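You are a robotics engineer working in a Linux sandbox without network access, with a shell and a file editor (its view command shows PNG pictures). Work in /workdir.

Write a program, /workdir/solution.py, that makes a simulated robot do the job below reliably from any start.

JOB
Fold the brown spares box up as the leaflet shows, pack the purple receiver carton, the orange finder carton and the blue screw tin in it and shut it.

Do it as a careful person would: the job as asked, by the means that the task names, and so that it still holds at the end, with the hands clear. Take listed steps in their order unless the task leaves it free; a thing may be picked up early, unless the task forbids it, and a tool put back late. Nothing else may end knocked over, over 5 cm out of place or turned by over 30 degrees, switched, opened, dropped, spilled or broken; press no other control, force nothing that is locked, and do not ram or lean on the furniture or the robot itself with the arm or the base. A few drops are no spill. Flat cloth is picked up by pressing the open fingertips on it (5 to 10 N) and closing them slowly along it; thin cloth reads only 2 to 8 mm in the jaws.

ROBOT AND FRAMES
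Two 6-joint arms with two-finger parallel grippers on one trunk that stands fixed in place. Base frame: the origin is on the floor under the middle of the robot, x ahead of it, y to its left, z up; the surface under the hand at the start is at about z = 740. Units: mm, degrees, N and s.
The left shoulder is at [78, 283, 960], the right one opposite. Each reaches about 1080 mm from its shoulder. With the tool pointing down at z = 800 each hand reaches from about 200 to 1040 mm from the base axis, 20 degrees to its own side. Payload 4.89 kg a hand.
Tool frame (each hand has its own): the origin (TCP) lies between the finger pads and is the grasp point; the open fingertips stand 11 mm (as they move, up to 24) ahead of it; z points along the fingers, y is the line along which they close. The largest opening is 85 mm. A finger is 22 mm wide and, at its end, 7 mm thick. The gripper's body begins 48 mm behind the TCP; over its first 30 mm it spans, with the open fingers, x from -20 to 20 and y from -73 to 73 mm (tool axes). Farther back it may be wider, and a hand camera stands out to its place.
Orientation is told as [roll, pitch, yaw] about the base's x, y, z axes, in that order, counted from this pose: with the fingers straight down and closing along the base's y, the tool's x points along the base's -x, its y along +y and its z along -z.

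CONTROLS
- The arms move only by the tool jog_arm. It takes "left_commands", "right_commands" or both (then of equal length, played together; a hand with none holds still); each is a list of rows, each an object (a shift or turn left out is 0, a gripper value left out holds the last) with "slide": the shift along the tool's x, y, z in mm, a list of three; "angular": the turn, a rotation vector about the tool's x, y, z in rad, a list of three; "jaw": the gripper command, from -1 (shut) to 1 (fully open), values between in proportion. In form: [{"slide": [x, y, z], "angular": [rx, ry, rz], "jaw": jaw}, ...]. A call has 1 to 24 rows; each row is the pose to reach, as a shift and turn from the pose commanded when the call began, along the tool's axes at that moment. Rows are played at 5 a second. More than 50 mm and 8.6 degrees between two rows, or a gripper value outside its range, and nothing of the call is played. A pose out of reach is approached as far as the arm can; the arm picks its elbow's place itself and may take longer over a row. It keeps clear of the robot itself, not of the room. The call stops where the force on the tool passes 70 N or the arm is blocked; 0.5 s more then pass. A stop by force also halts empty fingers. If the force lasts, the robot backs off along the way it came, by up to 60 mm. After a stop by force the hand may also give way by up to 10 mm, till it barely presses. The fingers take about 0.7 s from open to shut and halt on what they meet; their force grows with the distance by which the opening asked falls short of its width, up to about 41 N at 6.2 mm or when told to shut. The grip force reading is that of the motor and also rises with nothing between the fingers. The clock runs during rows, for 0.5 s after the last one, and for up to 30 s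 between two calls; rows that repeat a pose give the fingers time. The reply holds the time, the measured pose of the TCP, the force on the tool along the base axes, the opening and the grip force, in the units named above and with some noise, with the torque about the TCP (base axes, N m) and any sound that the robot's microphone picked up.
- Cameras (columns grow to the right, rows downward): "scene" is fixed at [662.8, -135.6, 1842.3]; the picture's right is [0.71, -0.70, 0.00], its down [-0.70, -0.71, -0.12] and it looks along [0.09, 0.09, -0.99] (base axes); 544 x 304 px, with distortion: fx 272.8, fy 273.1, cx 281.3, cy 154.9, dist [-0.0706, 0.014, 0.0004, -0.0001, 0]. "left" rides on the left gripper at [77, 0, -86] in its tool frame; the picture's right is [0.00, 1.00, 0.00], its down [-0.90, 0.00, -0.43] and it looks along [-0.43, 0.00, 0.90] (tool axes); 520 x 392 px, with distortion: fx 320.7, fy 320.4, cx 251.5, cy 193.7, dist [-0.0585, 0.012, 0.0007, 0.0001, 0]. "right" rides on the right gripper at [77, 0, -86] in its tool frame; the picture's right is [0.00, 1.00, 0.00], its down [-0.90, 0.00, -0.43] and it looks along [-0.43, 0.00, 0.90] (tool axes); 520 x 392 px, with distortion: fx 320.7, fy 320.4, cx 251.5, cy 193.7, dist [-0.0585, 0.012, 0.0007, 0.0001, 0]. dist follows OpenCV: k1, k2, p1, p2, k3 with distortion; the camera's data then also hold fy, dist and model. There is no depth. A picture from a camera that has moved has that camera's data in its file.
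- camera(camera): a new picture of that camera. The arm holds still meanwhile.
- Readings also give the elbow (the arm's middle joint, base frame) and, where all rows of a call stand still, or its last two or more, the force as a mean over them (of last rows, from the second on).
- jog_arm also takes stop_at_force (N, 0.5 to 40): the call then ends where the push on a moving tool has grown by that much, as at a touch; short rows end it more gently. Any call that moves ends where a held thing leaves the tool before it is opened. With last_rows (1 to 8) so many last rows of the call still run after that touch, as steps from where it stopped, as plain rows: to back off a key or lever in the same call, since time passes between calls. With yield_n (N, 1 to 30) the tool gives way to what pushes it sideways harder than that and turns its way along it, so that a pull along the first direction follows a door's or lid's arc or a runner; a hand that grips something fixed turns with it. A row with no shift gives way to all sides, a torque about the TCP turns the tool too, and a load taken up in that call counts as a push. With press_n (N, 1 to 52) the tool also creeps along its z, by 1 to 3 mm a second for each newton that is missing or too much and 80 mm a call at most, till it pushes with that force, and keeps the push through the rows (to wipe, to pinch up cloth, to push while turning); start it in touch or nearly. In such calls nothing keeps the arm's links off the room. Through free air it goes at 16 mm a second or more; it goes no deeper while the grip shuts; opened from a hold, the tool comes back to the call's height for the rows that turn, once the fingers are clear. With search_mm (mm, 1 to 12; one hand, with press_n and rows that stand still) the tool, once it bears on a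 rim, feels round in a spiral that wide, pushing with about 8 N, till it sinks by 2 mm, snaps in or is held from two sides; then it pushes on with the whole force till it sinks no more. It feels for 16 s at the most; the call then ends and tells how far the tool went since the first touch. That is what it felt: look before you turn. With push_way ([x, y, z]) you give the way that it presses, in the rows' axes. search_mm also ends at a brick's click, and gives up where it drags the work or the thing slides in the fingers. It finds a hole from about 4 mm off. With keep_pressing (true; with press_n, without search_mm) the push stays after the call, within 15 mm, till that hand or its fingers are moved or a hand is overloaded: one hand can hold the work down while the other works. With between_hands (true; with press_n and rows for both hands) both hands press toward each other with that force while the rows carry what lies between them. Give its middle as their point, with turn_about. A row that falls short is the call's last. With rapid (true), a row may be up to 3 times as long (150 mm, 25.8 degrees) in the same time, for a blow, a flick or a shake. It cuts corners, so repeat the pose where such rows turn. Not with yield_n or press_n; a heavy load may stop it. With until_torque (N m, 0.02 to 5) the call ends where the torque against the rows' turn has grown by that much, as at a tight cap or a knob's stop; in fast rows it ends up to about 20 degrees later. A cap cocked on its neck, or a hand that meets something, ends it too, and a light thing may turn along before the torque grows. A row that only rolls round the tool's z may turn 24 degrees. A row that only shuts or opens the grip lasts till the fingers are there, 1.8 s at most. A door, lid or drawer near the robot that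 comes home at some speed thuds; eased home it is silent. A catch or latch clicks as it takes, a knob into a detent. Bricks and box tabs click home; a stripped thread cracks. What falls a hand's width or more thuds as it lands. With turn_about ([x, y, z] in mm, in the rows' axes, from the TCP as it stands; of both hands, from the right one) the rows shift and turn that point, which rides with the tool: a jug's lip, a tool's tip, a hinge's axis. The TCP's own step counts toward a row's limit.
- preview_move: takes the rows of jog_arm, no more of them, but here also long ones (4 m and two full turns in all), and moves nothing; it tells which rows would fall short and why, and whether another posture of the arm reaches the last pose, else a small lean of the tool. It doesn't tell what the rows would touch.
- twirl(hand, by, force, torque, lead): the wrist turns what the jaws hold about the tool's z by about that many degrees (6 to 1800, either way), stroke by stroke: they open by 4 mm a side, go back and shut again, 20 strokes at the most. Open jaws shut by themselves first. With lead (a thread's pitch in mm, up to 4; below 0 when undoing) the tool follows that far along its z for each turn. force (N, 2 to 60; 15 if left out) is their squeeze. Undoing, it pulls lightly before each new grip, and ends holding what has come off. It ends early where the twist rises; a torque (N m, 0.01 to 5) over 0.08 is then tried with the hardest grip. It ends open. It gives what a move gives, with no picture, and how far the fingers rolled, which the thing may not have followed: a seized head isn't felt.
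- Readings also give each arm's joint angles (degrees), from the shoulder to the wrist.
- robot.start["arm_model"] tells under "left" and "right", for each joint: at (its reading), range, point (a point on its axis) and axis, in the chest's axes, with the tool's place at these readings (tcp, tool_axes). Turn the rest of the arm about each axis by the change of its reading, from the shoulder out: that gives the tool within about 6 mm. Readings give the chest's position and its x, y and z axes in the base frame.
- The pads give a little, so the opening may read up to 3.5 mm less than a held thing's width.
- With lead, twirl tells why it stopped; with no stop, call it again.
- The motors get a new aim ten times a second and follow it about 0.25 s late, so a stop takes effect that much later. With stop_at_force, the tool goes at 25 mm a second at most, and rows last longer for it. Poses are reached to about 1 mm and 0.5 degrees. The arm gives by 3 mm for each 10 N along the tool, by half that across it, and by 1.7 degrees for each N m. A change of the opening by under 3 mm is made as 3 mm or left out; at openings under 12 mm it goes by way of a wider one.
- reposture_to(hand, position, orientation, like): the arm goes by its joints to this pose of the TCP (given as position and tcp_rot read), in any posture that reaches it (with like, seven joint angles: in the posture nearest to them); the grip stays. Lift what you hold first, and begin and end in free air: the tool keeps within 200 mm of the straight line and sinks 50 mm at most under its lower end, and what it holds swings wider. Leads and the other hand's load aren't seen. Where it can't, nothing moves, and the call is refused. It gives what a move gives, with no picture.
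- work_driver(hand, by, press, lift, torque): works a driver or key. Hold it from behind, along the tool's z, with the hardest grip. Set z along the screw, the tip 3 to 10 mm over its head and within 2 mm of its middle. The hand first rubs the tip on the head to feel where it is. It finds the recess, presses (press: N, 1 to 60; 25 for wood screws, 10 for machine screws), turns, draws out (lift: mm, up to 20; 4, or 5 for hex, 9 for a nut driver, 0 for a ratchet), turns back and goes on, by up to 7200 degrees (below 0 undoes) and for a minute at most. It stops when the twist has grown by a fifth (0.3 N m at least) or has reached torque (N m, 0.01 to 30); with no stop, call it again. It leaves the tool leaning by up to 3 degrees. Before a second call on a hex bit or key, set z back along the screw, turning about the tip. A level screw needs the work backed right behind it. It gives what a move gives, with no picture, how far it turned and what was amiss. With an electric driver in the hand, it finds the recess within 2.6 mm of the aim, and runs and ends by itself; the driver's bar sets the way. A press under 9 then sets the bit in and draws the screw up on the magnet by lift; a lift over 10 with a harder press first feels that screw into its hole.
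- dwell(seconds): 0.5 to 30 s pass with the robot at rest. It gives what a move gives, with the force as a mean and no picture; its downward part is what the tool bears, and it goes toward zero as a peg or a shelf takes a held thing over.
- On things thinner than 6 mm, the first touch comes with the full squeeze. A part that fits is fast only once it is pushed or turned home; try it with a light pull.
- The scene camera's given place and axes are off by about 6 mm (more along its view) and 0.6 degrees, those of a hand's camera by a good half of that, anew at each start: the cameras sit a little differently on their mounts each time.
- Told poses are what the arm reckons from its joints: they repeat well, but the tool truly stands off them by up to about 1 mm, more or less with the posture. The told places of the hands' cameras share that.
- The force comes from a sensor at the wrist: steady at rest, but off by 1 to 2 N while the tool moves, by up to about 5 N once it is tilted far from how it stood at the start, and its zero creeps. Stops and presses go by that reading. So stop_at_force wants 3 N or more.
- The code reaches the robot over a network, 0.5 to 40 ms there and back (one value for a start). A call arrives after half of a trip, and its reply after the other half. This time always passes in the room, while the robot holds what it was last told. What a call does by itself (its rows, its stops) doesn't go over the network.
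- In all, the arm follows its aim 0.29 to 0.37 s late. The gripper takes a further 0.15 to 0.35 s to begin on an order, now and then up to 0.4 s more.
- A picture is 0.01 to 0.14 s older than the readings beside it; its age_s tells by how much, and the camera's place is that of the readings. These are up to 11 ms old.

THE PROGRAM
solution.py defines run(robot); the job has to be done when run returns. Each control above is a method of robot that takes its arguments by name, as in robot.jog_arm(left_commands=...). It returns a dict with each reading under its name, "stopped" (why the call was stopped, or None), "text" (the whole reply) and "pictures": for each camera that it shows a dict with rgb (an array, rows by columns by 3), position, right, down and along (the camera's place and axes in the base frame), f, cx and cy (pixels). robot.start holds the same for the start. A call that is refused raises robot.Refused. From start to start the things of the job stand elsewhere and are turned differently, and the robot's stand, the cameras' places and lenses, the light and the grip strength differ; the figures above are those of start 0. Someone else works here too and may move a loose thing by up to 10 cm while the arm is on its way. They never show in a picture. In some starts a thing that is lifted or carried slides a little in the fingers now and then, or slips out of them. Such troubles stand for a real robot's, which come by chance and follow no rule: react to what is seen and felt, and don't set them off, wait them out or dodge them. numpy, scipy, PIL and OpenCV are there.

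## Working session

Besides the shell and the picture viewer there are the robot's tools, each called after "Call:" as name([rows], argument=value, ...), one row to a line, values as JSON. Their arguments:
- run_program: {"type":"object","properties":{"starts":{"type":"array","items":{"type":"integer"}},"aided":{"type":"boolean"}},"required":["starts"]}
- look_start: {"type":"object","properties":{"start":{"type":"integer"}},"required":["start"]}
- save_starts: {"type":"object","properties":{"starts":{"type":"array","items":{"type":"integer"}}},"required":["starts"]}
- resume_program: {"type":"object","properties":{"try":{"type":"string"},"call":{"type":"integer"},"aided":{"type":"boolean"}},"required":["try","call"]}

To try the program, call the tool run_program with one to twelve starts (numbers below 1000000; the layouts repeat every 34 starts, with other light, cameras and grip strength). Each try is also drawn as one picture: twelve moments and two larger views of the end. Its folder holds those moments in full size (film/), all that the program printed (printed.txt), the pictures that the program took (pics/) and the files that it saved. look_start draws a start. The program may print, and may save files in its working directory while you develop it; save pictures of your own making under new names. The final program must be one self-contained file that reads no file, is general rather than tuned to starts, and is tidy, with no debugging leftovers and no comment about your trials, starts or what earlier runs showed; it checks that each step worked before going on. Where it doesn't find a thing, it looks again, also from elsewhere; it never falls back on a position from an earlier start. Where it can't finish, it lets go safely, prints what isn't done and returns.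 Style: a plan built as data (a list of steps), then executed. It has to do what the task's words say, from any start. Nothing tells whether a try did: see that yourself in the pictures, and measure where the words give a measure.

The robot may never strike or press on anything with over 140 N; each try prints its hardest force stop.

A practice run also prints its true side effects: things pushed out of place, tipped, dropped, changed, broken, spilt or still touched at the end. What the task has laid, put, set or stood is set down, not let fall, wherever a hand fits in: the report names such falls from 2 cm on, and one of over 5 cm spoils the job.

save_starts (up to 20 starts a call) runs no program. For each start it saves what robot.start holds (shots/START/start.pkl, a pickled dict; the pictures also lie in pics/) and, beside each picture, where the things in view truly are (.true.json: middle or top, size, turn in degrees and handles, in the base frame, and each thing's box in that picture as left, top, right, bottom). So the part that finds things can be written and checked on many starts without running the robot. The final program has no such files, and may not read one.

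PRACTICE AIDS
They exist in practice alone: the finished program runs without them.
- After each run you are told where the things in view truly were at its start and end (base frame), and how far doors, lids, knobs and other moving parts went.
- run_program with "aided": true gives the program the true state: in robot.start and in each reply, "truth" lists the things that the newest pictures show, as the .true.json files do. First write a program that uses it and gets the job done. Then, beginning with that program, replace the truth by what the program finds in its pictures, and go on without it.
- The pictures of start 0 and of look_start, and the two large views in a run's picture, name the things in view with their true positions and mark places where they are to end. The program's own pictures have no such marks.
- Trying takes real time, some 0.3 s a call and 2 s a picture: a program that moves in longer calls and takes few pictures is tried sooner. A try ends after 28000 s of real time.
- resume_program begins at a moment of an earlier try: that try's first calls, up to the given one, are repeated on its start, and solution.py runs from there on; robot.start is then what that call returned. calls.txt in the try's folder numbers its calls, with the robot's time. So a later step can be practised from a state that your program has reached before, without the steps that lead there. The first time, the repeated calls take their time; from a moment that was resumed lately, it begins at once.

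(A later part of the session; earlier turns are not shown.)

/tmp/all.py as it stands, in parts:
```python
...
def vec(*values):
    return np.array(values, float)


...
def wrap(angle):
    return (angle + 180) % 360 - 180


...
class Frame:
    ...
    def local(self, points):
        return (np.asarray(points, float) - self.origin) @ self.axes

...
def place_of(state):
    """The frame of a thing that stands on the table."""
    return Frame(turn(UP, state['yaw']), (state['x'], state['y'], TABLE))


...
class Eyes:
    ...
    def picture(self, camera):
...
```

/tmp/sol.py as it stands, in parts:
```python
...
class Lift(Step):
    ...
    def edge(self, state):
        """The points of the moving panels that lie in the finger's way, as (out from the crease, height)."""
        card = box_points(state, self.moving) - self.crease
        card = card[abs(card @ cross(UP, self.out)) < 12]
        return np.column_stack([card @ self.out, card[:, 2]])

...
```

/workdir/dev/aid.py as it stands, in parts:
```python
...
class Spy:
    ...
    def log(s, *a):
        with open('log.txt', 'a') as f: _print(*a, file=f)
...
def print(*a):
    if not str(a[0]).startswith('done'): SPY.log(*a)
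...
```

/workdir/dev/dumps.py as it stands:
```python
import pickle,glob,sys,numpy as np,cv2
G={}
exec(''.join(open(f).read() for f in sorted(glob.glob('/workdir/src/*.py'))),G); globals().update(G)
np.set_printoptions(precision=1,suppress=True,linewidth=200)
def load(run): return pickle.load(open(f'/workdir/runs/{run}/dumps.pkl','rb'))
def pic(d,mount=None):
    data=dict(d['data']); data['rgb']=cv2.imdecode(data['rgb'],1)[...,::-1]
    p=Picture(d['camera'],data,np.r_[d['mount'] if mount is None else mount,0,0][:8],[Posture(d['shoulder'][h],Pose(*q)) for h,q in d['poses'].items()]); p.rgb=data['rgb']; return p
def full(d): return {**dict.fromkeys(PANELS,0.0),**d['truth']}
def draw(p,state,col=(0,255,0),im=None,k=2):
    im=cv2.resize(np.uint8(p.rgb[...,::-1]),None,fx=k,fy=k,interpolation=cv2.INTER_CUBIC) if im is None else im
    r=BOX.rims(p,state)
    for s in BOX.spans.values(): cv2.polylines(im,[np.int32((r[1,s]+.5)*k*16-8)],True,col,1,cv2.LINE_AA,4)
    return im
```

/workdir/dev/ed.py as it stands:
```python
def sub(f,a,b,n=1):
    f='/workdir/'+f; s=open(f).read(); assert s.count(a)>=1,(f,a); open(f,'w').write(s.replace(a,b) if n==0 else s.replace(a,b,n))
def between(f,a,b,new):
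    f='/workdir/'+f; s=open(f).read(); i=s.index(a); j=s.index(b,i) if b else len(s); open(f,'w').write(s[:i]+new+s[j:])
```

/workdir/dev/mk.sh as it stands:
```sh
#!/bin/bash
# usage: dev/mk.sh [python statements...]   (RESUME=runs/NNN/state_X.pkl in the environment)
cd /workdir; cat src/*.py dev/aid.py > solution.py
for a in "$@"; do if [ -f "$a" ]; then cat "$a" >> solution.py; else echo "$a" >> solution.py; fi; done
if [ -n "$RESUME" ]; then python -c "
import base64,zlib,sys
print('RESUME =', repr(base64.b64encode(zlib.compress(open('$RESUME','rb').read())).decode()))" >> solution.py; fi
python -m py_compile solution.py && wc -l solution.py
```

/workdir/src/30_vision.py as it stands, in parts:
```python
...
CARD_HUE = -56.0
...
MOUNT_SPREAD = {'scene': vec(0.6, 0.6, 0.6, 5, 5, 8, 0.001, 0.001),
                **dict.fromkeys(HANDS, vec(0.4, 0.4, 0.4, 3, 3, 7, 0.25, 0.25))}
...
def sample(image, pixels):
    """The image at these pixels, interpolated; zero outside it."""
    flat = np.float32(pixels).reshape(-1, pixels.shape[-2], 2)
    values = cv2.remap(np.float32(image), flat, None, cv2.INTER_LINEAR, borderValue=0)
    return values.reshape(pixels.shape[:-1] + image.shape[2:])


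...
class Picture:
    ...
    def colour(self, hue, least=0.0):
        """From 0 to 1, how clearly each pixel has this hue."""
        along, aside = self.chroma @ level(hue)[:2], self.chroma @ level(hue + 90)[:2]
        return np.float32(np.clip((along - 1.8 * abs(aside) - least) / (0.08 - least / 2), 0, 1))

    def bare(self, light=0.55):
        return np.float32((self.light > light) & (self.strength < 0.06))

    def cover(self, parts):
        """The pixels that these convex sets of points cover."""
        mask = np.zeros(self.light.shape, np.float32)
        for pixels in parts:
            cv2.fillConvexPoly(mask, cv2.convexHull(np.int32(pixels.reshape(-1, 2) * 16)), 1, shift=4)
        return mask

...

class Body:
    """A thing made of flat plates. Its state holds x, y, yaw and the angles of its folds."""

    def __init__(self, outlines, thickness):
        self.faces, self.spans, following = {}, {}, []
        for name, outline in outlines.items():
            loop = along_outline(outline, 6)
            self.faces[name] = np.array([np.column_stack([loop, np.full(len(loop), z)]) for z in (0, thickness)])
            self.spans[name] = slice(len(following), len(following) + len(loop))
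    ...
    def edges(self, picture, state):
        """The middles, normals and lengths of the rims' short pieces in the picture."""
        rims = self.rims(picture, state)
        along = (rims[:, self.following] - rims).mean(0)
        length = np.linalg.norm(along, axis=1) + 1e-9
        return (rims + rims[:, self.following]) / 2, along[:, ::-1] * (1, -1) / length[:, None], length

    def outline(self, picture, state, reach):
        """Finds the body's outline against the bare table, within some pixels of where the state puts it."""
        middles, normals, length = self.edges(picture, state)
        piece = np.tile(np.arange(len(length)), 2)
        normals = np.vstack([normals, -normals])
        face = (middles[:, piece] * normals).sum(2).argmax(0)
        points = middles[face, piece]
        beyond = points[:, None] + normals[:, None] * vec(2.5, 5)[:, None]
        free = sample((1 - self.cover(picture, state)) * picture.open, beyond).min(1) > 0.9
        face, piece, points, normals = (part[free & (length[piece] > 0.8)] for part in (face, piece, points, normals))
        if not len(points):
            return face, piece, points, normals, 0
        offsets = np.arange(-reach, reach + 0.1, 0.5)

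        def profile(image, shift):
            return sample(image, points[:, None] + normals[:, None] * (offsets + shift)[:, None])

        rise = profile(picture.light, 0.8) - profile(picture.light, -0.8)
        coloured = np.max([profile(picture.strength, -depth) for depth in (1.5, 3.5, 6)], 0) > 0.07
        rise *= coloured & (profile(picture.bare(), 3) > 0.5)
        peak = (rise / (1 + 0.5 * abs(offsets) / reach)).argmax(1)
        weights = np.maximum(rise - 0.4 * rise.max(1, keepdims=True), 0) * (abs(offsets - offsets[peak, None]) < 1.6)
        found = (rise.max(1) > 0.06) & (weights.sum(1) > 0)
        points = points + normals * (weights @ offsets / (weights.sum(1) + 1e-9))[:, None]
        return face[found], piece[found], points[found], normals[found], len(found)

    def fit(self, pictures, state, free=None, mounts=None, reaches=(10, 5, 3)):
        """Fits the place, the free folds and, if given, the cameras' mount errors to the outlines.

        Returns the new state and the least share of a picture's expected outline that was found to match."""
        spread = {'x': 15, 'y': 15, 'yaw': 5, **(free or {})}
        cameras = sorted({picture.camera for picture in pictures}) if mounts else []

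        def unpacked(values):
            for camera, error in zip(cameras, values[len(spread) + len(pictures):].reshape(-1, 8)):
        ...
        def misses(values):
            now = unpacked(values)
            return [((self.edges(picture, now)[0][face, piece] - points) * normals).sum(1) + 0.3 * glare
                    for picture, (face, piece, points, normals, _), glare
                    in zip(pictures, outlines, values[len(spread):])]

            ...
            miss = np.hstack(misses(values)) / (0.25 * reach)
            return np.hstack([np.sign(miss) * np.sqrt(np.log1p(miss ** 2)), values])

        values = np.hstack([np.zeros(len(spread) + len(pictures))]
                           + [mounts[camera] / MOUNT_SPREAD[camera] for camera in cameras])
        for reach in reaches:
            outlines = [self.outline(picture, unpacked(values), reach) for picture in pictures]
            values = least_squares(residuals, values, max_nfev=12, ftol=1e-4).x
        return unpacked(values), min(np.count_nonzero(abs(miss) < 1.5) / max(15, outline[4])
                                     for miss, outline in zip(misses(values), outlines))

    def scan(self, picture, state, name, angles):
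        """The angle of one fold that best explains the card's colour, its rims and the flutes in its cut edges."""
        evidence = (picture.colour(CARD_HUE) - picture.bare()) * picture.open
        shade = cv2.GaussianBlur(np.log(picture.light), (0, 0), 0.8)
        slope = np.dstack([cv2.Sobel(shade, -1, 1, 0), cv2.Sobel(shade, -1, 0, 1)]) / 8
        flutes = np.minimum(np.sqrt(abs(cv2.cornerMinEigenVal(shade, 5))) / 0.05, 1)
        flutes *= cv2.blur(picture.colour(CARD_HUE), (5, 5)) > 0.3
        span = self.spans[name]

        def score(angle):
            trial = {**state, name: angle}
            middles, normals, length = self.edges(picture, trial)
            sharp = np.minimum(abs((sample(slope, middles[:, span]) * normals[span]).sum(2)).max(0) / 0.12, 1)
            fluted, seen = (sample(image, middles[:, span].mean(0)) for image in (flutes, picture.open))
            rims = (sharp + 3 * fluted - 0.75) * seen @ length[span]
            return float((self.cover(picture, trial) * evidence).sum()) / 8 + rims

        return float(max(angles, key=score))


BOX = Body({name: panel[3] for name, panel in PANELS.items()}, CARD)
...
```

View /tmp/m.png

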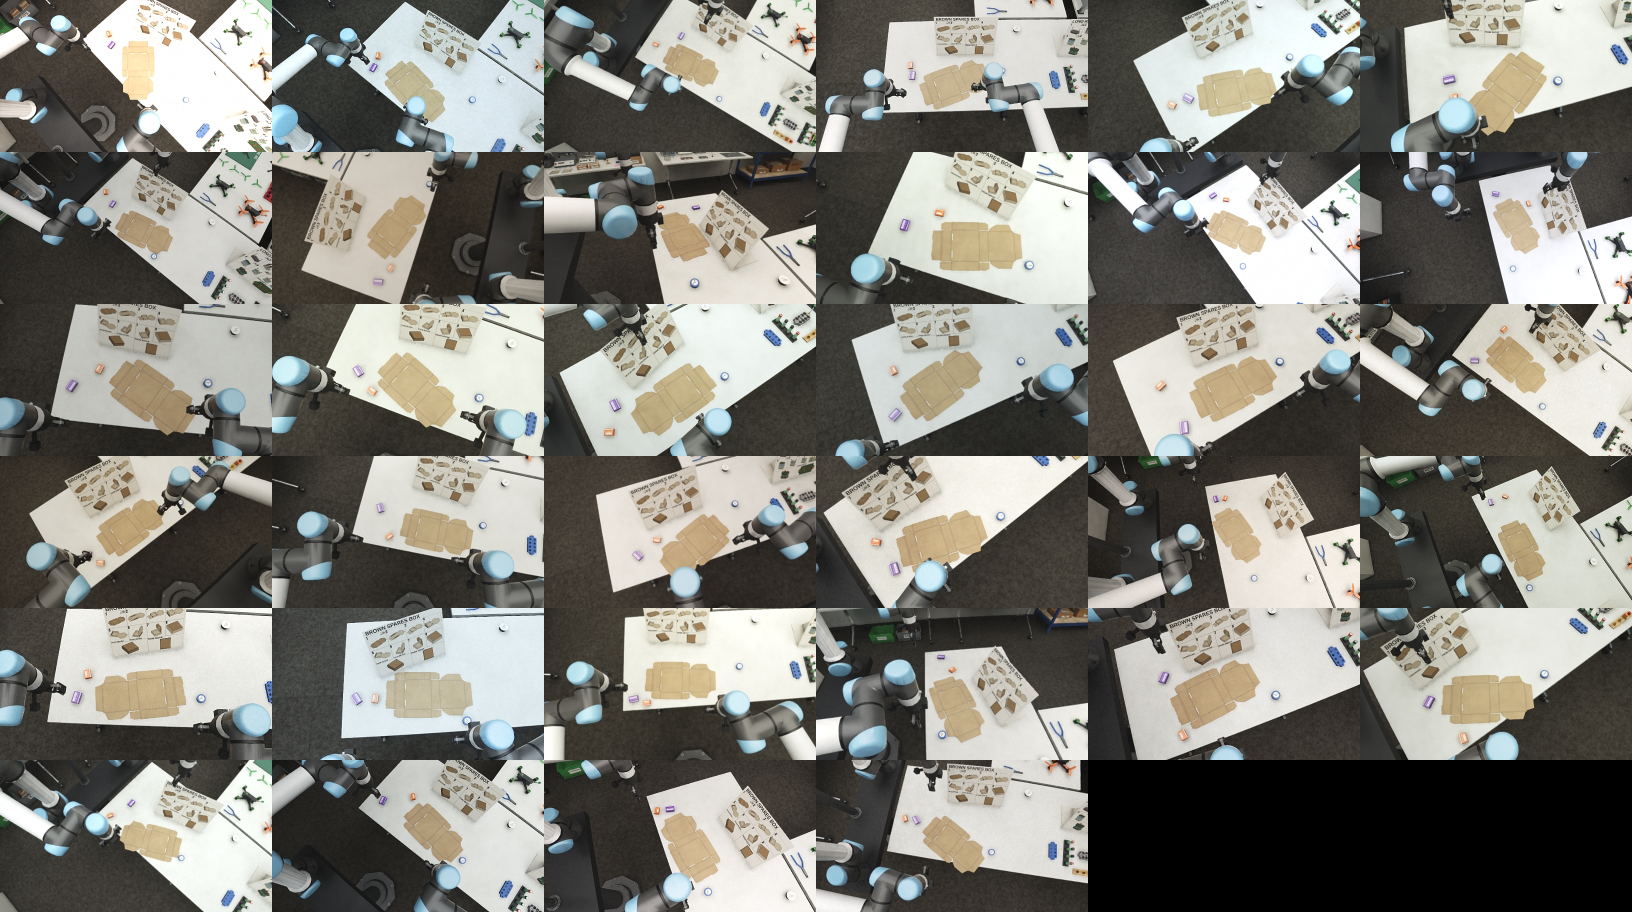

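```bash
cd /workdir; cat dev/vtest.py; PYTHONPATH=dev:$PYTHONPATH python dev/vtest.py 2>&1 | tail -22 | cut -c1-200 > /tmp/v0.txt; cat > /tmp/e.py <<'EOF'
from ed import *
V='src/30_vision.py'
sub(V, '''    def cover(self, parts):''', '''    def dark(self):
        """The floor beyond the table's edge."""
        return np.float32((self.light < 0.36) & (self.strength < 0.045))

    def cover(self, parts):''')
between(V, '    def outline(self, picture, state, reach):', '    def fit(self', '''    def outline(self, picture, state, reach):
        """Finds the body's outline against table and floor, within some pixels of where the state puts it."""
        middles, normals, length = self.edges(picture, state)
        piece = np.tile(np.arange(len(length)), 2)
        normals = np.vstack([normals, -normals])
        face = (middles[:, piece] * normals).sum(2).argmax(0)
        points = middles[face, piece]
        beyond = points[:, None] + normals[:, None] * vec(2.5, 5)[:, None]
        free = sample((1 - self.cover(picture, state)) * picture.open, beyond).min(1) > 0.9
        face, piece, points, normals = (part[free & (length[piece] > 0.8)] for part in (face, piece, points, normals))
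        if not len(points):
            return Outline(face, piece, points, normals, np.zeros(0), 0)
        offsets = np.arange(-reach, reach + 0.1, 0.5)

        def profile(image, shift):
            return sample(image, points[:, None] + normals[:, None] * (offsets + shift)[:, None])

        brighter = np.round(profile(picture.bare() - picture.dark(), 3))
        coloured = np.max([profile(picture.strength, -depth) for depth in (1.5, 3.5, 6)], 0) > 0.07
        rise = (profile(picture.light, 0.8) - profile(picture.light, -0.8)) * brighter * coloured
        peak = (rise / (1 + 0.5 * abs(offsets) / reach)).argmax(1)
        weights = np.maximum(rise - 0.4 * rise.max(1, keepdims=True), 0) * (abs(offsets - offsets[peak, None]) < 1.6)
        found = (rise.max(1) > 0.06) & (weights.sum(1) > 0)
        points = points + normals * (weights @ offsets / (weights.sum(1) + 1e-9))[:, None]
        brighter = brighter[np.arange(len(peak)), peak]
        return Outline(*(part[found] for part in (face, piece, points, normals, brighter)), len(found))

''')
sub(V, '''class Body:''', '''Outline = collections.namedtuple('Outline', 'face piece points normals brighter expected')


class Body:''')
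sub(V, '''            return [((self.edges(picture, now)[0][face, piece] - points) * normals).sum(1) + 0.3 * glare
                    for picture, (face, piece, points, normals, _), glare
                    in zip(pictures, outlines, values[len(spread):])]''', '''            return [((self.edges(picture, now)[0][seen.face, seen.piece] - seen.points) * seen.normals).sum(1)
                    + 0.3 * glare * seen.brighter for picture, seen, glare in zip(pictures, outlines, values[len(spread):])]''')
sub(V, "max(15, outline[4])", "max(15, outline.expected)")
sub(V, "evidence = (picture.colour(CARD_HUE) - picture.bare()) * picture.open", "evidence = (picture.colour(CARD_HUE) - picture.bare() - picture.dark()) * picture.open")
EOF
PYTHONPATH=dev python /tmp/e.py;  PYTHONPATH=dev:$PYTHONPATH python dev/vtest.py 2>&1 | tail -22 | cut -c1-200 > /tmp/v1.txt; cat /tmp/v0.txt; echo; cat /tmp/v1.txt
cat > /tmp/c.py <<'EOF'
from dumps import *
for run in ('062_start101','062_start104','062_start100','062_start102','062_start103','062_start105'):
    D=load(run); D=D[:9]
    st={**D[-1]['state']}; ims=[]
    P=[pic(d) for d in D]
    mounts={c:D[-1]['mount']*0 for c in MOUNT_SPREAD}
    st,m=BOX.fit(P,st,mounts=mounts,reaches=(14,9,5,3)); t=full(D[0])
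    print(run,round(m,2),place_of(t).local(place_of(st).origin),round(wrap(st['yaw']-t['yaw']),2),*(c[0] + str(np.round(m * (10, 10, 10, 1, 1, 1, 10, 10)).astype(int)) for c, m in mounts.items()))
EOF
PYTHONPATH=dev:$PYTHONPATH python /tmp/c.py
```

```text
from dumps import *
import dumps,types,os
def cases(since=40):
    for f in sorted(glob.glob('/workdir/runs/*/dumps.pkl')):
        run=f.split('/')[-2]
        if int(run[:3])<since: continue
        for d in load(run):
            for u in d['uses']:
                if u[0]=='measure' and u[2] and d['truth'] and 'poses' in d: yield run,d,u
def test(C,show=8):
    out=[];E={}
    for run,d,u in C:
        b=types.SimpleNamespace(state=dict(u[1]),arms=None); e=Eyes(b,[]); ok=e.measure(pic(d),u[2],u[5] if len(u)>5 else ({},)); t=d['truth']
        for n in u[2]:
            if n in t and n not in('top','inner'):
                er=b.state[n]-t[n]; E.setdefault(n.split()[-1],[]).append(er)
                if abs(er)>show or not ok: out.append('%s#%d %s %.0f/%.0f%s'%(run[:3],d['n'],n,b.state[n],t[n],'' if ok else ' NO'))
    print('  ',{k:'%d:%.1f'%(len(v),np.median(np.abs(v))) for k,v in E.items()}); print('  ','; '.join(out))
if __name__=='__main__':
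    C=list(cases()); print(len(C))
    for par in sys.argv[1:] or ['']:
        exec(par,dumps.G); print(par); test(C)
76

   {'side': '30:0.4', 'ear': '44:1.6', 'front': '31:1.6', 'flap': '2:1.1', 'wing': '4:0.8', 'back': '9:0.8', 'lid': '9:1.5'}
   051#14 lid 90/10 NO; 051#14 back 89/58 NO; 051#16 lid 90/5 NO; 051#16 back 89/29 NO; 055#9 right side 24/4; 055#9 right back ear 16/0; 055#12 left side 34/4; 055#10 left side 33/0; 055#10 left fron

76

   {'side': '30:0.4', 'ear': '44:1.6', 'front': '31:1.8', 'flap': '2:1.3', 'wing': '4:0.8', 'back': '9:0.8', 'lid': '9:1.1'}
   051#14 lid 90/10 NO; 051#14 back 89/58 NO; 051#16 lid 90/5 NO; 051#16 back 89/29 NO; 055#9 right side 24/4; 055#9 right back ear 16/0; 055#12 left side 34/4; 055#10 left side 32/0; 055#10 left back
062_start101 0.94 [ 0.1 -1.4  0. ] -0.15 s[ 0 -5  5 -3 -1  3  0  0] l[ 1  4 -2 -1 -3  3 -2  2] r[ 0  0  0  2 -6  1  2 -1]
062_start104 0.94 [-0.1 -2.   0. ] 0.21 s[-6  2  1  2 -3 -1  0  0] l[ 0  1 -2  3  0  1 -2 -1] r[ 2 -1  0  0  0  0  1  1]
062_start100 0.94 [0.7 0.5 0. ] -0.0 s[ 3  4 -2  2  0 -3  0  0] l[ 0  0 -1 -2  0 -1 -2 -1] r[ 4  0 -3  3  2 -3  1 -4]
062_start102 0.93 [1.8 0.4 0. ] 0.37 s[ 0  3 -2  6  2  2  0  0] l[ 3 -2 -1 -1 -2 -1  1  1] r[-1  2 -2 -2 -1  1  3  0]
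062_start103 0.96 [ 1.2 -0.1  0. ] -0.39 s[-3 -5 -2  0  0  0  0  0] l[-1  2  0 -1  3 -1  0  0] r[ 2  2  0  0 -2 -6  2 -1]
062_start105 0.92 [-0.2  0.7  0. ] 0.43 s[-1 -2  0  5  4  4  0  0] l[ 0  2 -1  3 -5 -1  1 -2] r[-1  1 -1 -2  1 -1 -1  1]
```

```bash
cd /workdir; cat > dev/lg.sh <<'EOF'
#!/bin/bash
# usage: dev/lg.sh RUN...  (one line a step)
for R in "$@"; do for D in /workdir/runs/$R*; do echo "== $(basename $D)"; python - "$D/log.txt" <<'PY'
import sys,re
out=[];cur=''
for l in open(sys.argv[1]):
    l=l.rstrip()
    if l.startswith('['):
        m=re.match(r'\[(\d+) (\d+)s\] (.*?)( \(\'(\w).*)?$',l); cur='%s:%s%s'%(m[1],''.join(w[0] for w in m[3].split() if w!='the'),(m[5] or '').upper()); out.append(cur)
    elif l.startswith('  ->'): out[-1]+=('' if 'True' in l else ' FAILED')+'('+','.join(re.findall(r'=(-?\d+)',l))+')'
    elif 'see#' in l:
        if 'BAD' in l: out.append('\n'+l.strip()[:120]+'\n')
    elif 'item#' in l:
        if 'None' in l: out.append('\n'+l.strip()[:90]+'\n')
    elif l.startswith('  moved'): out[-1]+='('+l[8:]+')'
    elif l.startswith('   !'):
        if 'click' not in l: out.append('\n'+l.strip()[:150]+'\n')
    elif l.startswith('calib'): out.append(l[:16]+l[l.index(' d='):])
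    else: out.append('\n'+l[:260]+'\n')
print(re.sub(r'\n\s*\n','\n',' '.join(out)).strip())
PY
done; done
EOF
chmod +x dev/lg.sh; dev/lg.sh 061; dev/mk.sh "OVERRIDE=False"; python dev/dry.py 19
```

```text
== 061_start5
198:riwiL(90,77,102) 219:pthL(89,94,85) 232:frwuR(96) 255:ffuR(58) 282:flwuL(97) 311:llotR(30,-0) 
Stopped: enough. Not done: stand the back wall up; pack the purple receiver carton; pack the orange finder carton; pack the blue screw tin; shut the lid
end: 335 calls 682s cpu 9s back=30 flap=58 front=89 inner=88 lbe=84 lfe=90 ls=89 lw=97 rbe=84 rfe=90 rs=89 rw=90 top=91
2009 solution.py
calibrated False s[ 0 -2  3  3  3 10  0  0] l[ 1  0 -2 -1  1 -7  0  1] r[0 0 0 2 0 2 0 0] 11s d=(-0.0 0.8 0.6)
  see#19 l ok d=(-0.0 0.8 0.6) 0.1s 
Stopped: enough. Not done: fold the right side up; fold the left side up; turn the right front ear in; turn the right back ear in; turn the left back ear in; turn the left front ear in; stand the fron
end: 81 calls 0s cpu 12s 
81 0s L24 tip[ 241.4 -206.8  207.9] F[0. 0. 0.] op0.0/0  
```

Call:
run_program(starts=[106,109,110,117], aided=true)

```text
start 106: the program ran to its end; ended at 653 s after 284 calls; force stops 0; side effects: none; picture: runs/063_start106/film.png
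truly, at the start (base frame, mm): brown spares box middle [795.0, 51.0, 741.0], turned 158.0 degrees; purple receiver carton middle [889.0, 270.0, 749.0], turned -150.0 degrees; brown spares box inside top [794.0, 49.0, 743.0], turned 158.0 degrees; orange finder carton middle [907.0, 373.0, 749.0], turned -147.0 degrees; blue screw tin middle [761.0, -433.0, 749.0], turned -88.0 degrees; brown spares box right lid wing middle [626.0, -96.0, 741.0], turned to 0.0 degrees (shut 90.0, open 0.0); brown spares box lid flap middle [686.0, -215.0, 741.0], turned to 0.0 degrees (shut 90.0, open 0.0); brown spares box lid middle [720.0, -131.0, 741.0], turned to 0.0 degrees (shut 90.0, open 0.0); brown spares box right back ear middle [655.0, 0.0, 741.0], turned to 0.0 degrees (shut 90.0, open 0.0); brown spares box back wall middle [757.0, -42.0, 741.0], turned to -0.0 degrees (shut 90.0, open 0.0); brown spares box left lid wing middle [812.0, -171.0, 741.0], turned to 0.0 degrees (shut 90.0, open 0.0); brown spares box right side middle [692.0, 93.0, 741.0], turned to 0.0 degrees (shut 90.0, open 0.0); brown spares box left back ear middle [859.0, -83.0, 741.0], turned to 0.0 degrees (shut 90.0, open 0.0)
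truly, at the end (base frame, mm): brown spares box middle [731.0, 72.0, 742.0], turned -141.0 degrees; purple receiver carton middle [889.0, 270.0, 749.0], turned -150.0 degrees; brown spares box inside top [732.0, 71.0, 743.0], turned -141.0 degrees; orange finder carton middle [907.0, 373.0, 749.0], turned -147.0 degrees; blue screw tin middle [761.0, -433.0, 749.0], turned -88.0 degrees; brown spares box inner wall middle [674.0, 144.0, 805.0], turned to 48.7 degrees (shut 90.0, open 0.0); brown spares box wall top middle [665.0, 155.0, 783.0], turned to 27.3 degrees (shut 90.0, open 0.0); brown spares box right front ear middle [638.0, 94.0, 767.0], turned to 85.0 degrees (shut 90.0, open 0.0); brown spares box right side middle [662.0, 17.0, 766.0], turned to 86.8 degrees (shut 90.0, open 0.0); brown spares box front wall middle [674.0, 143.0, 761.0], turned to 53.0 degrees (shut 90.0, open 0.0); brown spares box right back ear middle [731.0, -26.0, 767.0], turned to 83.6 degrees (shut 90.0, open 0.0); brown spares box left front ear middle [729.0, 168.0, 767.0], turned to 85.0 degrees (shut 90.0, open 0.0); brown spares box left side middle [799.0, 127.0, 766.0], turned to 86.8 degrees (shut 90.0, open 0.0); brown spares box left back ear middle [828.0, 49.0, 767.0], turned to 79.5 degrees (shut 90.0, open 0.0); brown spares box back wall middle [794.0, -7.0, 742.0], turned to -0.0 degrees (shut 90.0, open 0.0); brown spares box lid middle [853.0, -81.0, 741.0], turned to -0.0 degrees (shut 90.0, open 0.0)
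truly, parts that move: brown spares box right lid wing turns from 90 (shut) to 0 (open) degrees: 0 at the start, 0 to 0 on the way, 0 at the end; brown spares box lid flap turns from 90 (shut) to 0 (open) degrees: 0 at the start, 0 to 0 on the way, 0 at the end; brown spares box lid turns from 90 (shut) to 0 (open) degrees: 0 at the start, -0.1 to 0 on the way, -0 at the end; brown spares box right back ear turns from 90 (shut) to 0 (open) degrees: 0 at the start, -68.3 to 164.5 on the way, 83.6 at the end; brown spares box back wall turns from 90 (shut) to 0 (open) degrees: -0 at the start, -0 to 0.2 on the way, -0 at the end; brown spares box left lid wing turns from 90 (shut) to 0 (open) degrees: 0 at the start, 0 to 0.1 on the way, 0.1 at the end; brown spares box right side turns from 90 (shut) to 0 (open) degrees: 0 at the start, 0 to 157.5 on the way, 86.8 at the end; brown spares box left back ear turns from 90 (shut) to 0 (open) degrees: 0 at the start, -59.7 to 156.6 on the way, 79.5 at the end

start 109: the program ran to its end; ended at 638 s after 271 calls; force stops 0; side effects: none; picture: runs/063_start109/film.png
truly, at the start (base frame, mm): brown spares box middle [814.0, 160.0, 741.0], turned 161.0 degrees; purple receiver carton middle [788.0, 508.0, 749.0], turned -167.0 degrees; brown spares box inside top [813.0, 159.0, 743.0], turned 161.0 degrees; orange finder carton middle [740.0, 395.0, 749.0], turned -104.0 degrees; blue screw tin middle [669.0, -276.0, 749.0], turned 116.0 degrees; brown spares box right lid wing middle [653.0, 5.0, 741.0], turned to 0.0 degrees (shut 90.0, open 0.0); brown spares box lid flap middle [719.0, -111.0, 741.0], turned to 0.0 degrees (shut 90.0, open 0.0); brown spares box right front ear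 middle [743.0, 293.0, 741.0], turned to -0.0 degrees (shut 90.0, open 0.0); brown spares box right side middle [709.0, 197.0, 741.0], turned to 0.0 degrees (shut 90.0, open 0.0); brown spares box lid middle [749.0, -25.0, 741.0], turned to 0.0 degrees (shut 90.0, open 0.0); brown spares box right back ear middle [676.0, 102.0, 741.0], turned to 0.0 degrees (shut 90.0, open 0.0); brown spares box back wall middle [780.0, 65.0, 741.0], turned to -0.0 degrees (shut 90.0, open 0.0); brown spares box front wall middle [847.0, 255.0, 741.0], turned to -0.0 degrees (shut 90.0, open 0.0); brown spares box wall top middle [856.0, 281.0, 741.0], turned to -0.0 degrees (shut 90.0, open 0.0); brown spares box left lid wing middle [842.0, -61.0, 741.0], turned to 0.0 degrees (shut 90.0, open 0.0); brown spares box inner wall middle [865.0, 307.0, 741.0], turned to 0.0 degrees (shut 90.0, open 0.0)
truly, at the end (base frame, mm): brown spares box middle [722.0, 33.0, 742.0], turned -166.0 degrees; purple receiver carton middle [788.0, 508.0, 749.0], turned -167.0 degrees; brown spares box inside top [723.0, 32.0, 743.0], turned -166.0 degrees; orange finder carton middle [740.0, 395.0, 749.0], turned -104.0 degrees; blue screw tin middle [669.0, -276.0, 749.0], turned 116.0 degrees; brown spares box inner wall middle [700.0, 123.0, 806.0], turned to 22.7 degrees (shut 90.0, open 0.0); brown spares box left side middle [806.0, 55.0, 766.0], turned to 89.1 degrees (shut 90.0, open 0.0); brown spares box wall top middle [696.0, 135.0, 783.0], turned to 47.8 degrees (shut 90.0, open 0.0); brown spares box left front ear middle [760.0, 120.0, 766.0], turned to 86.7 degrees (shut 90.0, open 0.0); brown spares box left back ear middle [799.0, -25.0, 766.0], turned to 86.0 degrees (shut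 90.0, open 0.0); brown spares box front wall middle [700.0, 122.0, 761.0], turned to 52.1 degrees (shut 90.0, open 0.0); brown spares box right front ear middle [648.0, 92.0, 766.0], turned to 86.7 degrees (shut 90.0, open 0.0); brown spares box right side middle [638.0, 12.0, 766.0], turned to 89.1 degrees (shut 90.0, open 0.0); brown spares box right back ear middle [683.0, -56.0, 766.0], turned to 81.8 degrees (shut 90.0, open 0.0); brown spares box right lid wing middle [674.0, -185.0, 742.0], turned to 0.0 degrees (shut 90.0, open 0.0); brown spares box back wall middle [747.0, -64.0, 742.0], turned to -0.0 degrees (shut 90.0, open 0.0)
truly, parts that move: brown spares box right lid wing turns from 90 (shut) to 0 (open) degrees: 0 at the start, 0 to 0 on the way, 0 at the end; brown spares box lid flap turns from 90 (shut) to 0 (open) degrees: 0 at the start, 0 to 0 on the way, 0 at the end; brown spares box right front ear turns from 90 (shut) to 0 (open) degrees: -0 at the start, -61.3 to 159.1 on the way, 86.7 at the end; brown spares box right side turns from 90 (shut) to 0 (open) degrees: 0 at the start, 0 to 155.3 on the way, 89.1 at the end; brown spares box lid turns from 90 (shut) to 0 (open) degrees: 0 at the start, 0 to 0.1 on the way, 0 at the end; brown spares box right back ear turns from 90 (shut) to 0 (open) degrees: 0 at the start, -61.3 to 160.2 on the way, 81.8 at the end; brown spares box back wall turns from 90 (shut) to 0 (open) degrees: -0 at the start, -0.4 to -0 on the way, -0 at the end; brown spares box front wall turns from 90 (shut) to 0 (open) degrees: -0 at the start, -0 to 92.9 on the way, 52.1 at the end

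start 110: the program ran to its end; ended at 1158 s after 501 calls; force stops 0; side effects: none; picture: runs/063_start110/film.png
truly, at the start (base frame, mm): brown spares box middle [829.0, 34.0, 741.0], turned 6.0 degrees; purple receiver carton middle [1037.0, 354.0, 749.0], turned -177.0 degrees; brown spares box inside top [829.0, 36.0, 743.0], turned 6.0 degrees; orange finder carton middle [744.0, 450.0, 749.0], turned -155.0 degrees; blue screw tin middle [780.0, -303.0, 749.0], turned -125.0 degrees; brown spares box left lid wing middle [710.0, 223.0, 741.0], turned to 0.0 degrees (shut 90.0, open 0.0); brown spares box left back ear middle [710.0, 123.0, 741.0], turned to 0.0 degrees (shut 90.0, open 0.0); brown spares box left front ear middle [729.0, -78.0, 741.0], turned to -0.0 degrees (shut 90.0, open 0.0); brown spares box lid flap middle [801.0, 320.0, 741.0], turned to 0.0 degrees (shut 90.0, open 0.0); brown spares box lid middle [810.0, 230.0, 741.0], turned to 0.0 degrees (shut 90.0, open 0.0); brown spares box back wall middle [820.0, 135.0, 741.0], turned to -0.0 degrees (shut 90.0, open 0.0); brown spares box left side middle [719.0, 24.0, 741.0], turned to 0.0 degrees (shut 90.0, open 0.0); brown spares box inner wall middle [845.0, -120.0, 741.0], turned to 0.0 degrees (shut 90.0, open 0.0); brown spares box wall top middle [842.0, -93.0, 741.0], turned to -0.0 degrees (shut 90.0, open 0.0); brown spares box front wall middle [839.0, -66.0, 741.0], turned to -0.0 degrees (shut 90.0, open 0.0); brown spares box right lid wing middle [910.0, 243.0, 741.0], turned to 0.0 degrees (shut 90.0, open 0.0)
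truly, at the end (base frame, mm): brown spares box inside top [764.0, 93.0, 743.0], turned 4.0 degrees; brown spares box left lid wing middle [682.0, 90.0, 770.0], turned to 89.9 degrees (shut 90.0, open 0.0); brown spares box left side middle [677.0, 85.0, 766.0], turned to 89.3 degrees (shut 90.0, open 0.0); brown spares box wall top middle [769.0, 18.0, 790.0], turned to 89.2 degrees (shut 90.0, open 0.0); brown spares box lid middle [763.0, 98.0, 788.0], turned to 93.3 degrees (shut 90.0, open 0.0); brown spares box lid flap middle [768.0, 26.0, 768.0], turned to 86.3 degrees (shut 90.0, open 0.0); brown spares box inner wall middle [769.0, 21.0, 766.0], turned to 89.9 degrees (shut 90.0, open 0.0); brown spares box front wall middle [769.0, 14.0, 766.0], turned to 89.4 degrees (shut 90.0, open 0.0); brown spares box back wall middle [758.0, 168.0, 766.0], turned to 87.4 degrees (shut 90.0, open 0.0); brown spares box right side middle [850.0, 97.0, 766.0], turned to 89.3 degrees (shut 90.0, open 0.0)
truly, parts that move: brown spares box left lid wing turns from 90 (shut) to 0 (open) degrees: 0 at the start, 0 to 162.7 on the way, 89.9 at the end; brown spares box left back ear turns from 90 (shut) to 0 (open) degrees: 0 at the start, -60.4 to 159.3 on the way, 89.4 at the end; brown spares box left front ear turns from 90 (shut) to 0 (open) degrees: -0 at the start, -60.5 to 165.1 on the way, 89.6 at the end; brown spares box lid flap turns from 90 (shut) to 0 (open) degrees: 0 at the start, 0 to 106.5 on the way, 86.3 at the end; brown spares box lid turns from 90 (shut) to 0 (open) degrees: 0 at the start, -0.3 to 93.3 on the way, 93.3 at the end; brown spares box back wall turns from 90 (shut) to 0 (open) degrees: -0 at the start, -1.1 to 90.5 on the way, 87.4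 at the end; brown spares box left side turns from 90 (shut) to 0 (open) degrees: 0 at the start, 0 to 155.1 on the way, 89.3 at the end; brown spares box inner wall turns from 90 (shut) to 0 (open) degrees: 0 at the start, 0 to 109.1 on the way, 89.9 at the end

start 117: the program ran to its end; ended at 693 s after 299 calls; force stops 1, the hardest at 70 N; side effects: none; picture: runs/063_start117/film.png
truly, at the start (base frame, mm): brown spares box middle [825.0, 254.0, 741.0], turned -167.0 degrees; purple receiver carton middle [774.0, 500.0, 749.0], turned -65.0 degrees; brown spares box inside top [825.0, 253.0, 743.0], turned -167.0 degrees; orange finder carton middle [1021.0, 427.0, 749.0], turned -177.0 degrees; blue screw tin middle [774.0, -284.0, 749.0], turned 174.0 degrees; brown spares box right front ear middle [693.0, 328.0, 741.0], turned to -0.0 degrees (shut 90.0, open 0.0); brown spares box right side middle [717.0, 229.0, 741.0], turned to 0.0 degrees (shut 90.0, open 0.0); brown spares box right lid wing middle [773.0, 37.0, 741.0], turned to 0.0 degrees (shut 90.0, open 0.0); brown spares box right back ear middle [740.0, 131.0, 741.0], turned to 0.0 degrees (shut 90.0, open 0.0); brown spares box inner wall middle [789.0, 405.0, 741.0], turned to 0.0 degrees (shut 90.0, open 0.0); brown spares box wall top middle [795.0, 379.0, 741.0], turned to -0.0 degrees (shut 90.0, open 0.0); brown spares box front wall middle [801.0, 352.0, 741.0], turned to -0.0 degrees (shut 90.0, open 0.0)
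truly, at the end (base frame, mm): brown spares box middle [791.0, 97.0, 742.0], turned 168.0 degrees; purple receiver carton middle [774.0, 500.0, 749.0], turned -65.0 degrees; brown spares box inside top [790.0, 95.0, 743.0], turned 168.0 degrees; blue screw tin middle [774.0, -284.0, 749.0], turned 174.0 degrees; brown spares box inner wall middle [809.0, 183.0, 803.0], turned to 25.0 degrees (shut 90.0, open 0.0); brown spares box wall top middle [812.0, 199.0, 783.0], turned to 55.8 degrees (shut 90.0, open 0.0); brown spares box left front ear middle [862.0, 158.0, 766.0], turned to 87.3 degrees (shut 90.0, open 0.0); brown spares box left side middle [875.0, 79.0, 766.0], turned to 90.0 degrees (shut 90.0, open 0.0); brown spares box front wall middle [809.0, 186.0, 761.0], turned to 52.1 degrees (shut 90.0, open 0.0); brown spares box right front ear middle [750.0, 181.0, 766.0], turned to 87.3 degrees (shut 90.0, open 0.0); brown spares box right side middle [706.0, 114.0, 766.0], turned to 90.0 degrees (shut 90.0, open 0.0); brown spares box left back ear middle [834.0, 9.0, 765.0], turned to 82.4 degrees (shut 90.0, open 0.0); brown spares box right back ear middle [717.0, 35.0, 765.0], turned to 86.0 degrees (shut 90.0, open 0.0); brown spares box back wall middle [770.0, -2.0, 742.0], turned to 0.0 degrees (shut 90.0, open 0.0); brown spares box lid flap middle [732.0, -185.0, 742.0], turned to 0.0 degrees (shut 90.0, open 0.0); brown spares box right lid wing middle [652.0, -78.0, 742.0], turned to 0.0 degrees (shut 90.0, open 0.0)
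truly, parts that move: brown spares box right front ear turns from 90 (shut) to 0 (open) degrees: -0 at the start, -61 to 162.3 on the way, 87.3 at the end; brown spares box right side turns from 90 (shut) to 0 (open) degrees: 0 at the start, 0 to 155.3 on the way, 90 at the end; brown spares box right lid wing turns from 90 (shut) to 0 (open) degrees: 0 at the start, 0 to 0 on the way, 0 at the end; brown spares box right back ear turns from 90 (shut) to 0 (open) degrees: 0 at the start, -61 to 168.1 on the way, 86 at the end; brown spares box inner wall turns from 90 (shut) to 0 (open) degrees: 0 at the start, 0 to 51.3 on the way, 25 at the end; brown spares box wall top turns from 90 (shut) to 0 (open) degrees: -0 at the start, -0 to 97.7 on the way, 55.8 at the end; brown spares box front wall turns from 90 (shut) to 0 (open) degrees: -0 at the start, -0.1 to 91.6 on the way, 52.1 at the end; brown spares box left side turns from 90 (shut) to 0 (open) degrees: 0 at the start, 0 to 156.4 on the way, 90 at the end
```

```bash
cd /workdir; dev/lg.sh 063
```

```text
== 063_start106
calibrated True  d=(0.4 -0.4 -0.6) 35:frsuL 
see#10 l ok d=(0.9 -0.0 -0.0) rs -0/6 rfe -20/0 rbe 2/0 1.0s BAD
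 FAILED(6,0,0) 58:frsuL(94,-39,-39) 73:m(-60 28 -300) 89:flsuL(92,-33,-33) 112:tlfeiL(79,87) 118:trbeiR(84,87) 134:trfeiR(82,88) 150:tlbeiL(80,86) 167:sfwuL 
see#23 l ok d=(0.5 -0.7 -0.4) front 49/53 top 54/38 inner 6/18 lbe 87/80 1.3s BAD
(53,38,18) 191:riwiL 
! [199] ['stopped in row 4 (left hand): the held thing left the tool; the commanded pose is now the measured one']
roll the inner wall in: the left hand was stopped on its way (stopped in row 4 (left hand): the held thing left the tool; the commanded pose is now the measured one)
 FAILED(53,38,36) 207:riwiL 
! [224] ['stopped in row 4 (left hand): the held thing left the tool; the commanded pose is now the measured one']
roll the inner wall in: the left hand was stopped on its way (stopped in row 4 (left hand): the held thing left the tool; the commanded pose is now the measured one)
 FAILED(53,38,36) 232:riwiL 
roll the inner wall in: the inner wall jams between the fingers
 FAILED(53,25,38) 257:riwiL 
! [276] ['stopped in row 5 (left hand): the held thing left the tool; the commanded pose is now the measured one']
roll the inner wall in: the left hand was stopped on its way (stopped in row 5 (left hand): the held thing left the tool; the commanded pose is now the measured one)
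 FAILED(53,27,49) 
Stopped: cannot roll the inner wall in. Not done: roll the inner wall in; press the tabs home; fold the right wing up; fold the left wing up; fold the flap up; lift the lid off the table; stand the back wall up; pack the purple receiver carton; pack the orange
end: 284 calls 653s cpu 30s front=53 inner=49 lbe=80 lfe=85 ls=87 rbe=84 rfe=85 rs=87 top=27
== 063_start109
calibrated True  d=(0.6 -1.9 -0.3) 34:frsuL(93,-34,-34) 58:m(-89 -121 -330) 73:flsuL(93,-34,-34) 98:tlfeiL(80,86) 104:trbeiR(82,87) 120:trfeiL(81,87) 137:tlbeiR(86,83) 154:sfwuL 
see#22 l ok d=(-1.0 -0.9 -0.0) front 51/52 top 52/40 inner 9/21 rbe 88/82 1.2s BAD
(52,40,21) 181:riwiL 
! [190] ['stopped in row 4 (left hand): the held thing left the tool; the commanded pose is now the measured one']
roll the inner wall in: the left hand was stopped on its way (stopped in row 4 (left hand): the held thing left the tool; the commanded pose is now the measured one)
 FAILED(52,47,23) 198:riwiL 
! [214] ['stopped in row 4 (left hand): the held thing left the tool; the commanded pose is now the measured one']
roll the inner wall in: the left hand was stopped on its way (stopped in row 4 (left hand): the held thing left the tool; the commanded pose is now the measured one)
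 FAILED(52,48,23) 222:riwiL 
! [238] ['stopped in row 4 (left hand): the held thing left the tool; the commanded pose is now the measured one']
roll the inner wall in: the left hand was stopped on its way (stopped in row 4 (left hand): the held thing left the tool; the commanded pose is now the measured one)
 FAILED(52,48,23) 246:riwiL 
! [263] ['stopped in row 4 (left hand): the held thing left the tool; the commanded pose is now the measured one']
roll the inner wall in: the left hand was stopped on its way (stopped in row 4 (left hand): the held thing left the tool; the commanded pose is now the measured one)
 FAILED(52,48,23) 
Stopped: cannot roll the inner wall in. Not done: roll the inner wall in; press the tabs home; fold the right wing up; fold the left wing up; fold the flap up; lift the lid off the table; stand the back wall up; pack the purple receiver carton; pack the orange
end: 271 calls 638s cpu 27s front=52 inner=23 lbe=86 lfe=87 ls=89 rbe=82 rfe=87 rs=89 top=48
== 063_start110
see#1 l ok d=(-0.4 5.7 -0.5) 0.1s BAD
 calibrated True  d=(2.0 0.1 -0.1) 38:flsuR(93,-34,-34) 60:m(-90 91 15) 74:frsuL(92,-33,-33) 98:trbeiL(81,86) 104:tlbeiL(81,87) 120:tlfeiR(84,84) 136:trfeiL(83,86) 155:sfwuR(52,42,17) 182:riwiR 
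! [191] ['stopped in row 4 (right hand): the held thing left the tool; the commanded pose is now the measured one']
roll the inner wall in: the right hand was stopped on its way (stopped in row 4 (right hand): the held thing left the tool; the commanded pose is now the measured one)
 FAILED(52,46,17) 199:riwiR 
! [218] ['stopped in row 4 (right hand): the held thing left the tool; the commanded pose is now the measured one']
roll the inner wall in: the right hand was stopped on its way (stopped in row 4 (right hand): the held thing left the tool; the commanded pose is now the measured one)
 FAILED(52,49,17) 226:riwiR 
! [247] ['stopped in row 3 (right hand): the held thing left the tool; the commanded pose is now the measured one']
roll the inner wall in: the right hand was stopped on its way (stopped in row 3 (right hand): the held thing left the tool; the commanded pose is now the measured one)
 FAILED(52,56,23) 255:riwiR(90,78,101) 287:pthL(89,95,84) 300:ffuL(56) 323:frwuL(98) 349:m(31 -30 -15) 362:flwuL(96) 386:llotL(30,-0) 408:sbwuL(37,-0) 417:pprcL() 435:pofcL() 451:pbstR() 467:slL(87,93,86,90,97) 
The box is folded, packed and shut.
end: 501 calls 1158s cpu 35s back=87 flap=86 front=89 inner=90 lbe=89 lfe=90 ls=89 lw=90 lid=93 rbe=89 rfe=90 rs=89 rw=97 top=89
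== 063_start117
calibrated True  d=(-0.1 -0.8 0.5) 32:m 
! [37] ['stopped in row 3 (left hand): the held thing left the tool; the commanded pose is now the measured one']
(-27 -1 -360) 40:flsuL(93,-36,-36) 64:frsuR 
see#12 r ok d=(-0.9 0.0 0.4) rs 92/93 rfe -34/-34 rbe 10/-34 0.8s BAD
(93,-34,-34) 90:tlfeiL(83,84) 106:trfeiL(82,84) 122:tlbeiL(83,87) 140:m(-1 -151 330) 159:trbeiR FAILED(-34,83) 174:trbeiR(86,84) 180:sfwuL 
see#24 l ok d=(-0.2 -0.4 0.0) front 50/52 top 53/41 inner 8/19 1.2s BAD
(52,41,19) 205:riwiL 
! [216] ['stopped in row 3 (left hand): the held thing left the tool; the commanded pose is now the measured one']
roll the inner wall in: the left hand was stopped on its way (stopped in row 3 (left hand): the held thing left the tool; the commanded pose is now the measured one)
 FAILED(52,54,23) 224:riwiL 
! [242] ['stopped in row 3 (left hand): the held thing left the tool; the commanded pose is now the measured one']
roll the inner wall in: the left hand was stopped on its way (stopped in row 3 (left hand): the held thing left the tool; the commanded pose is now the measured one)
! [244] ['stopped in row 5 (right hand): the force on the tool passed its limit at 70 N (the readings are from after the']
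 FAILED(46,56,25) 250:riwiL 
! [266] ['stopped in row 4 (left hand): the held thing left the tool; the commanded pose is now the measured one']
roll the inner wall in: the left hand was stopped on its way (stopped in row 4 (left hand): the held thing left the tool; the commanded pose is now the measured one)
 FAILED(52,56,25) 274:riwiL 
! [291] ['stopped in row 4 (left hand): the held thing left the tool; the commanded pose is now the measured one']
roll the inner wall in: the left hand was stopped on its way (stopped in row 4 (left hand): the held thing left the tool; the commanded pose is now the measured one)
 FAILED(52,56,25) 
Stopped: cannot roll the inner wall in. Not done: roll the inner wall in; press the tabs home; fold the right wing up; fold the left wing up; fold the flap up; lift the lid off the table; stand the back wall up; pack the purple receiver carton; pack the orange
end: 299 calls 693s cpu 25s front=52 inner=25 lbe=82 lfe=87 ls=90 rbe=86 rfe=87 rs=90 top=56
```

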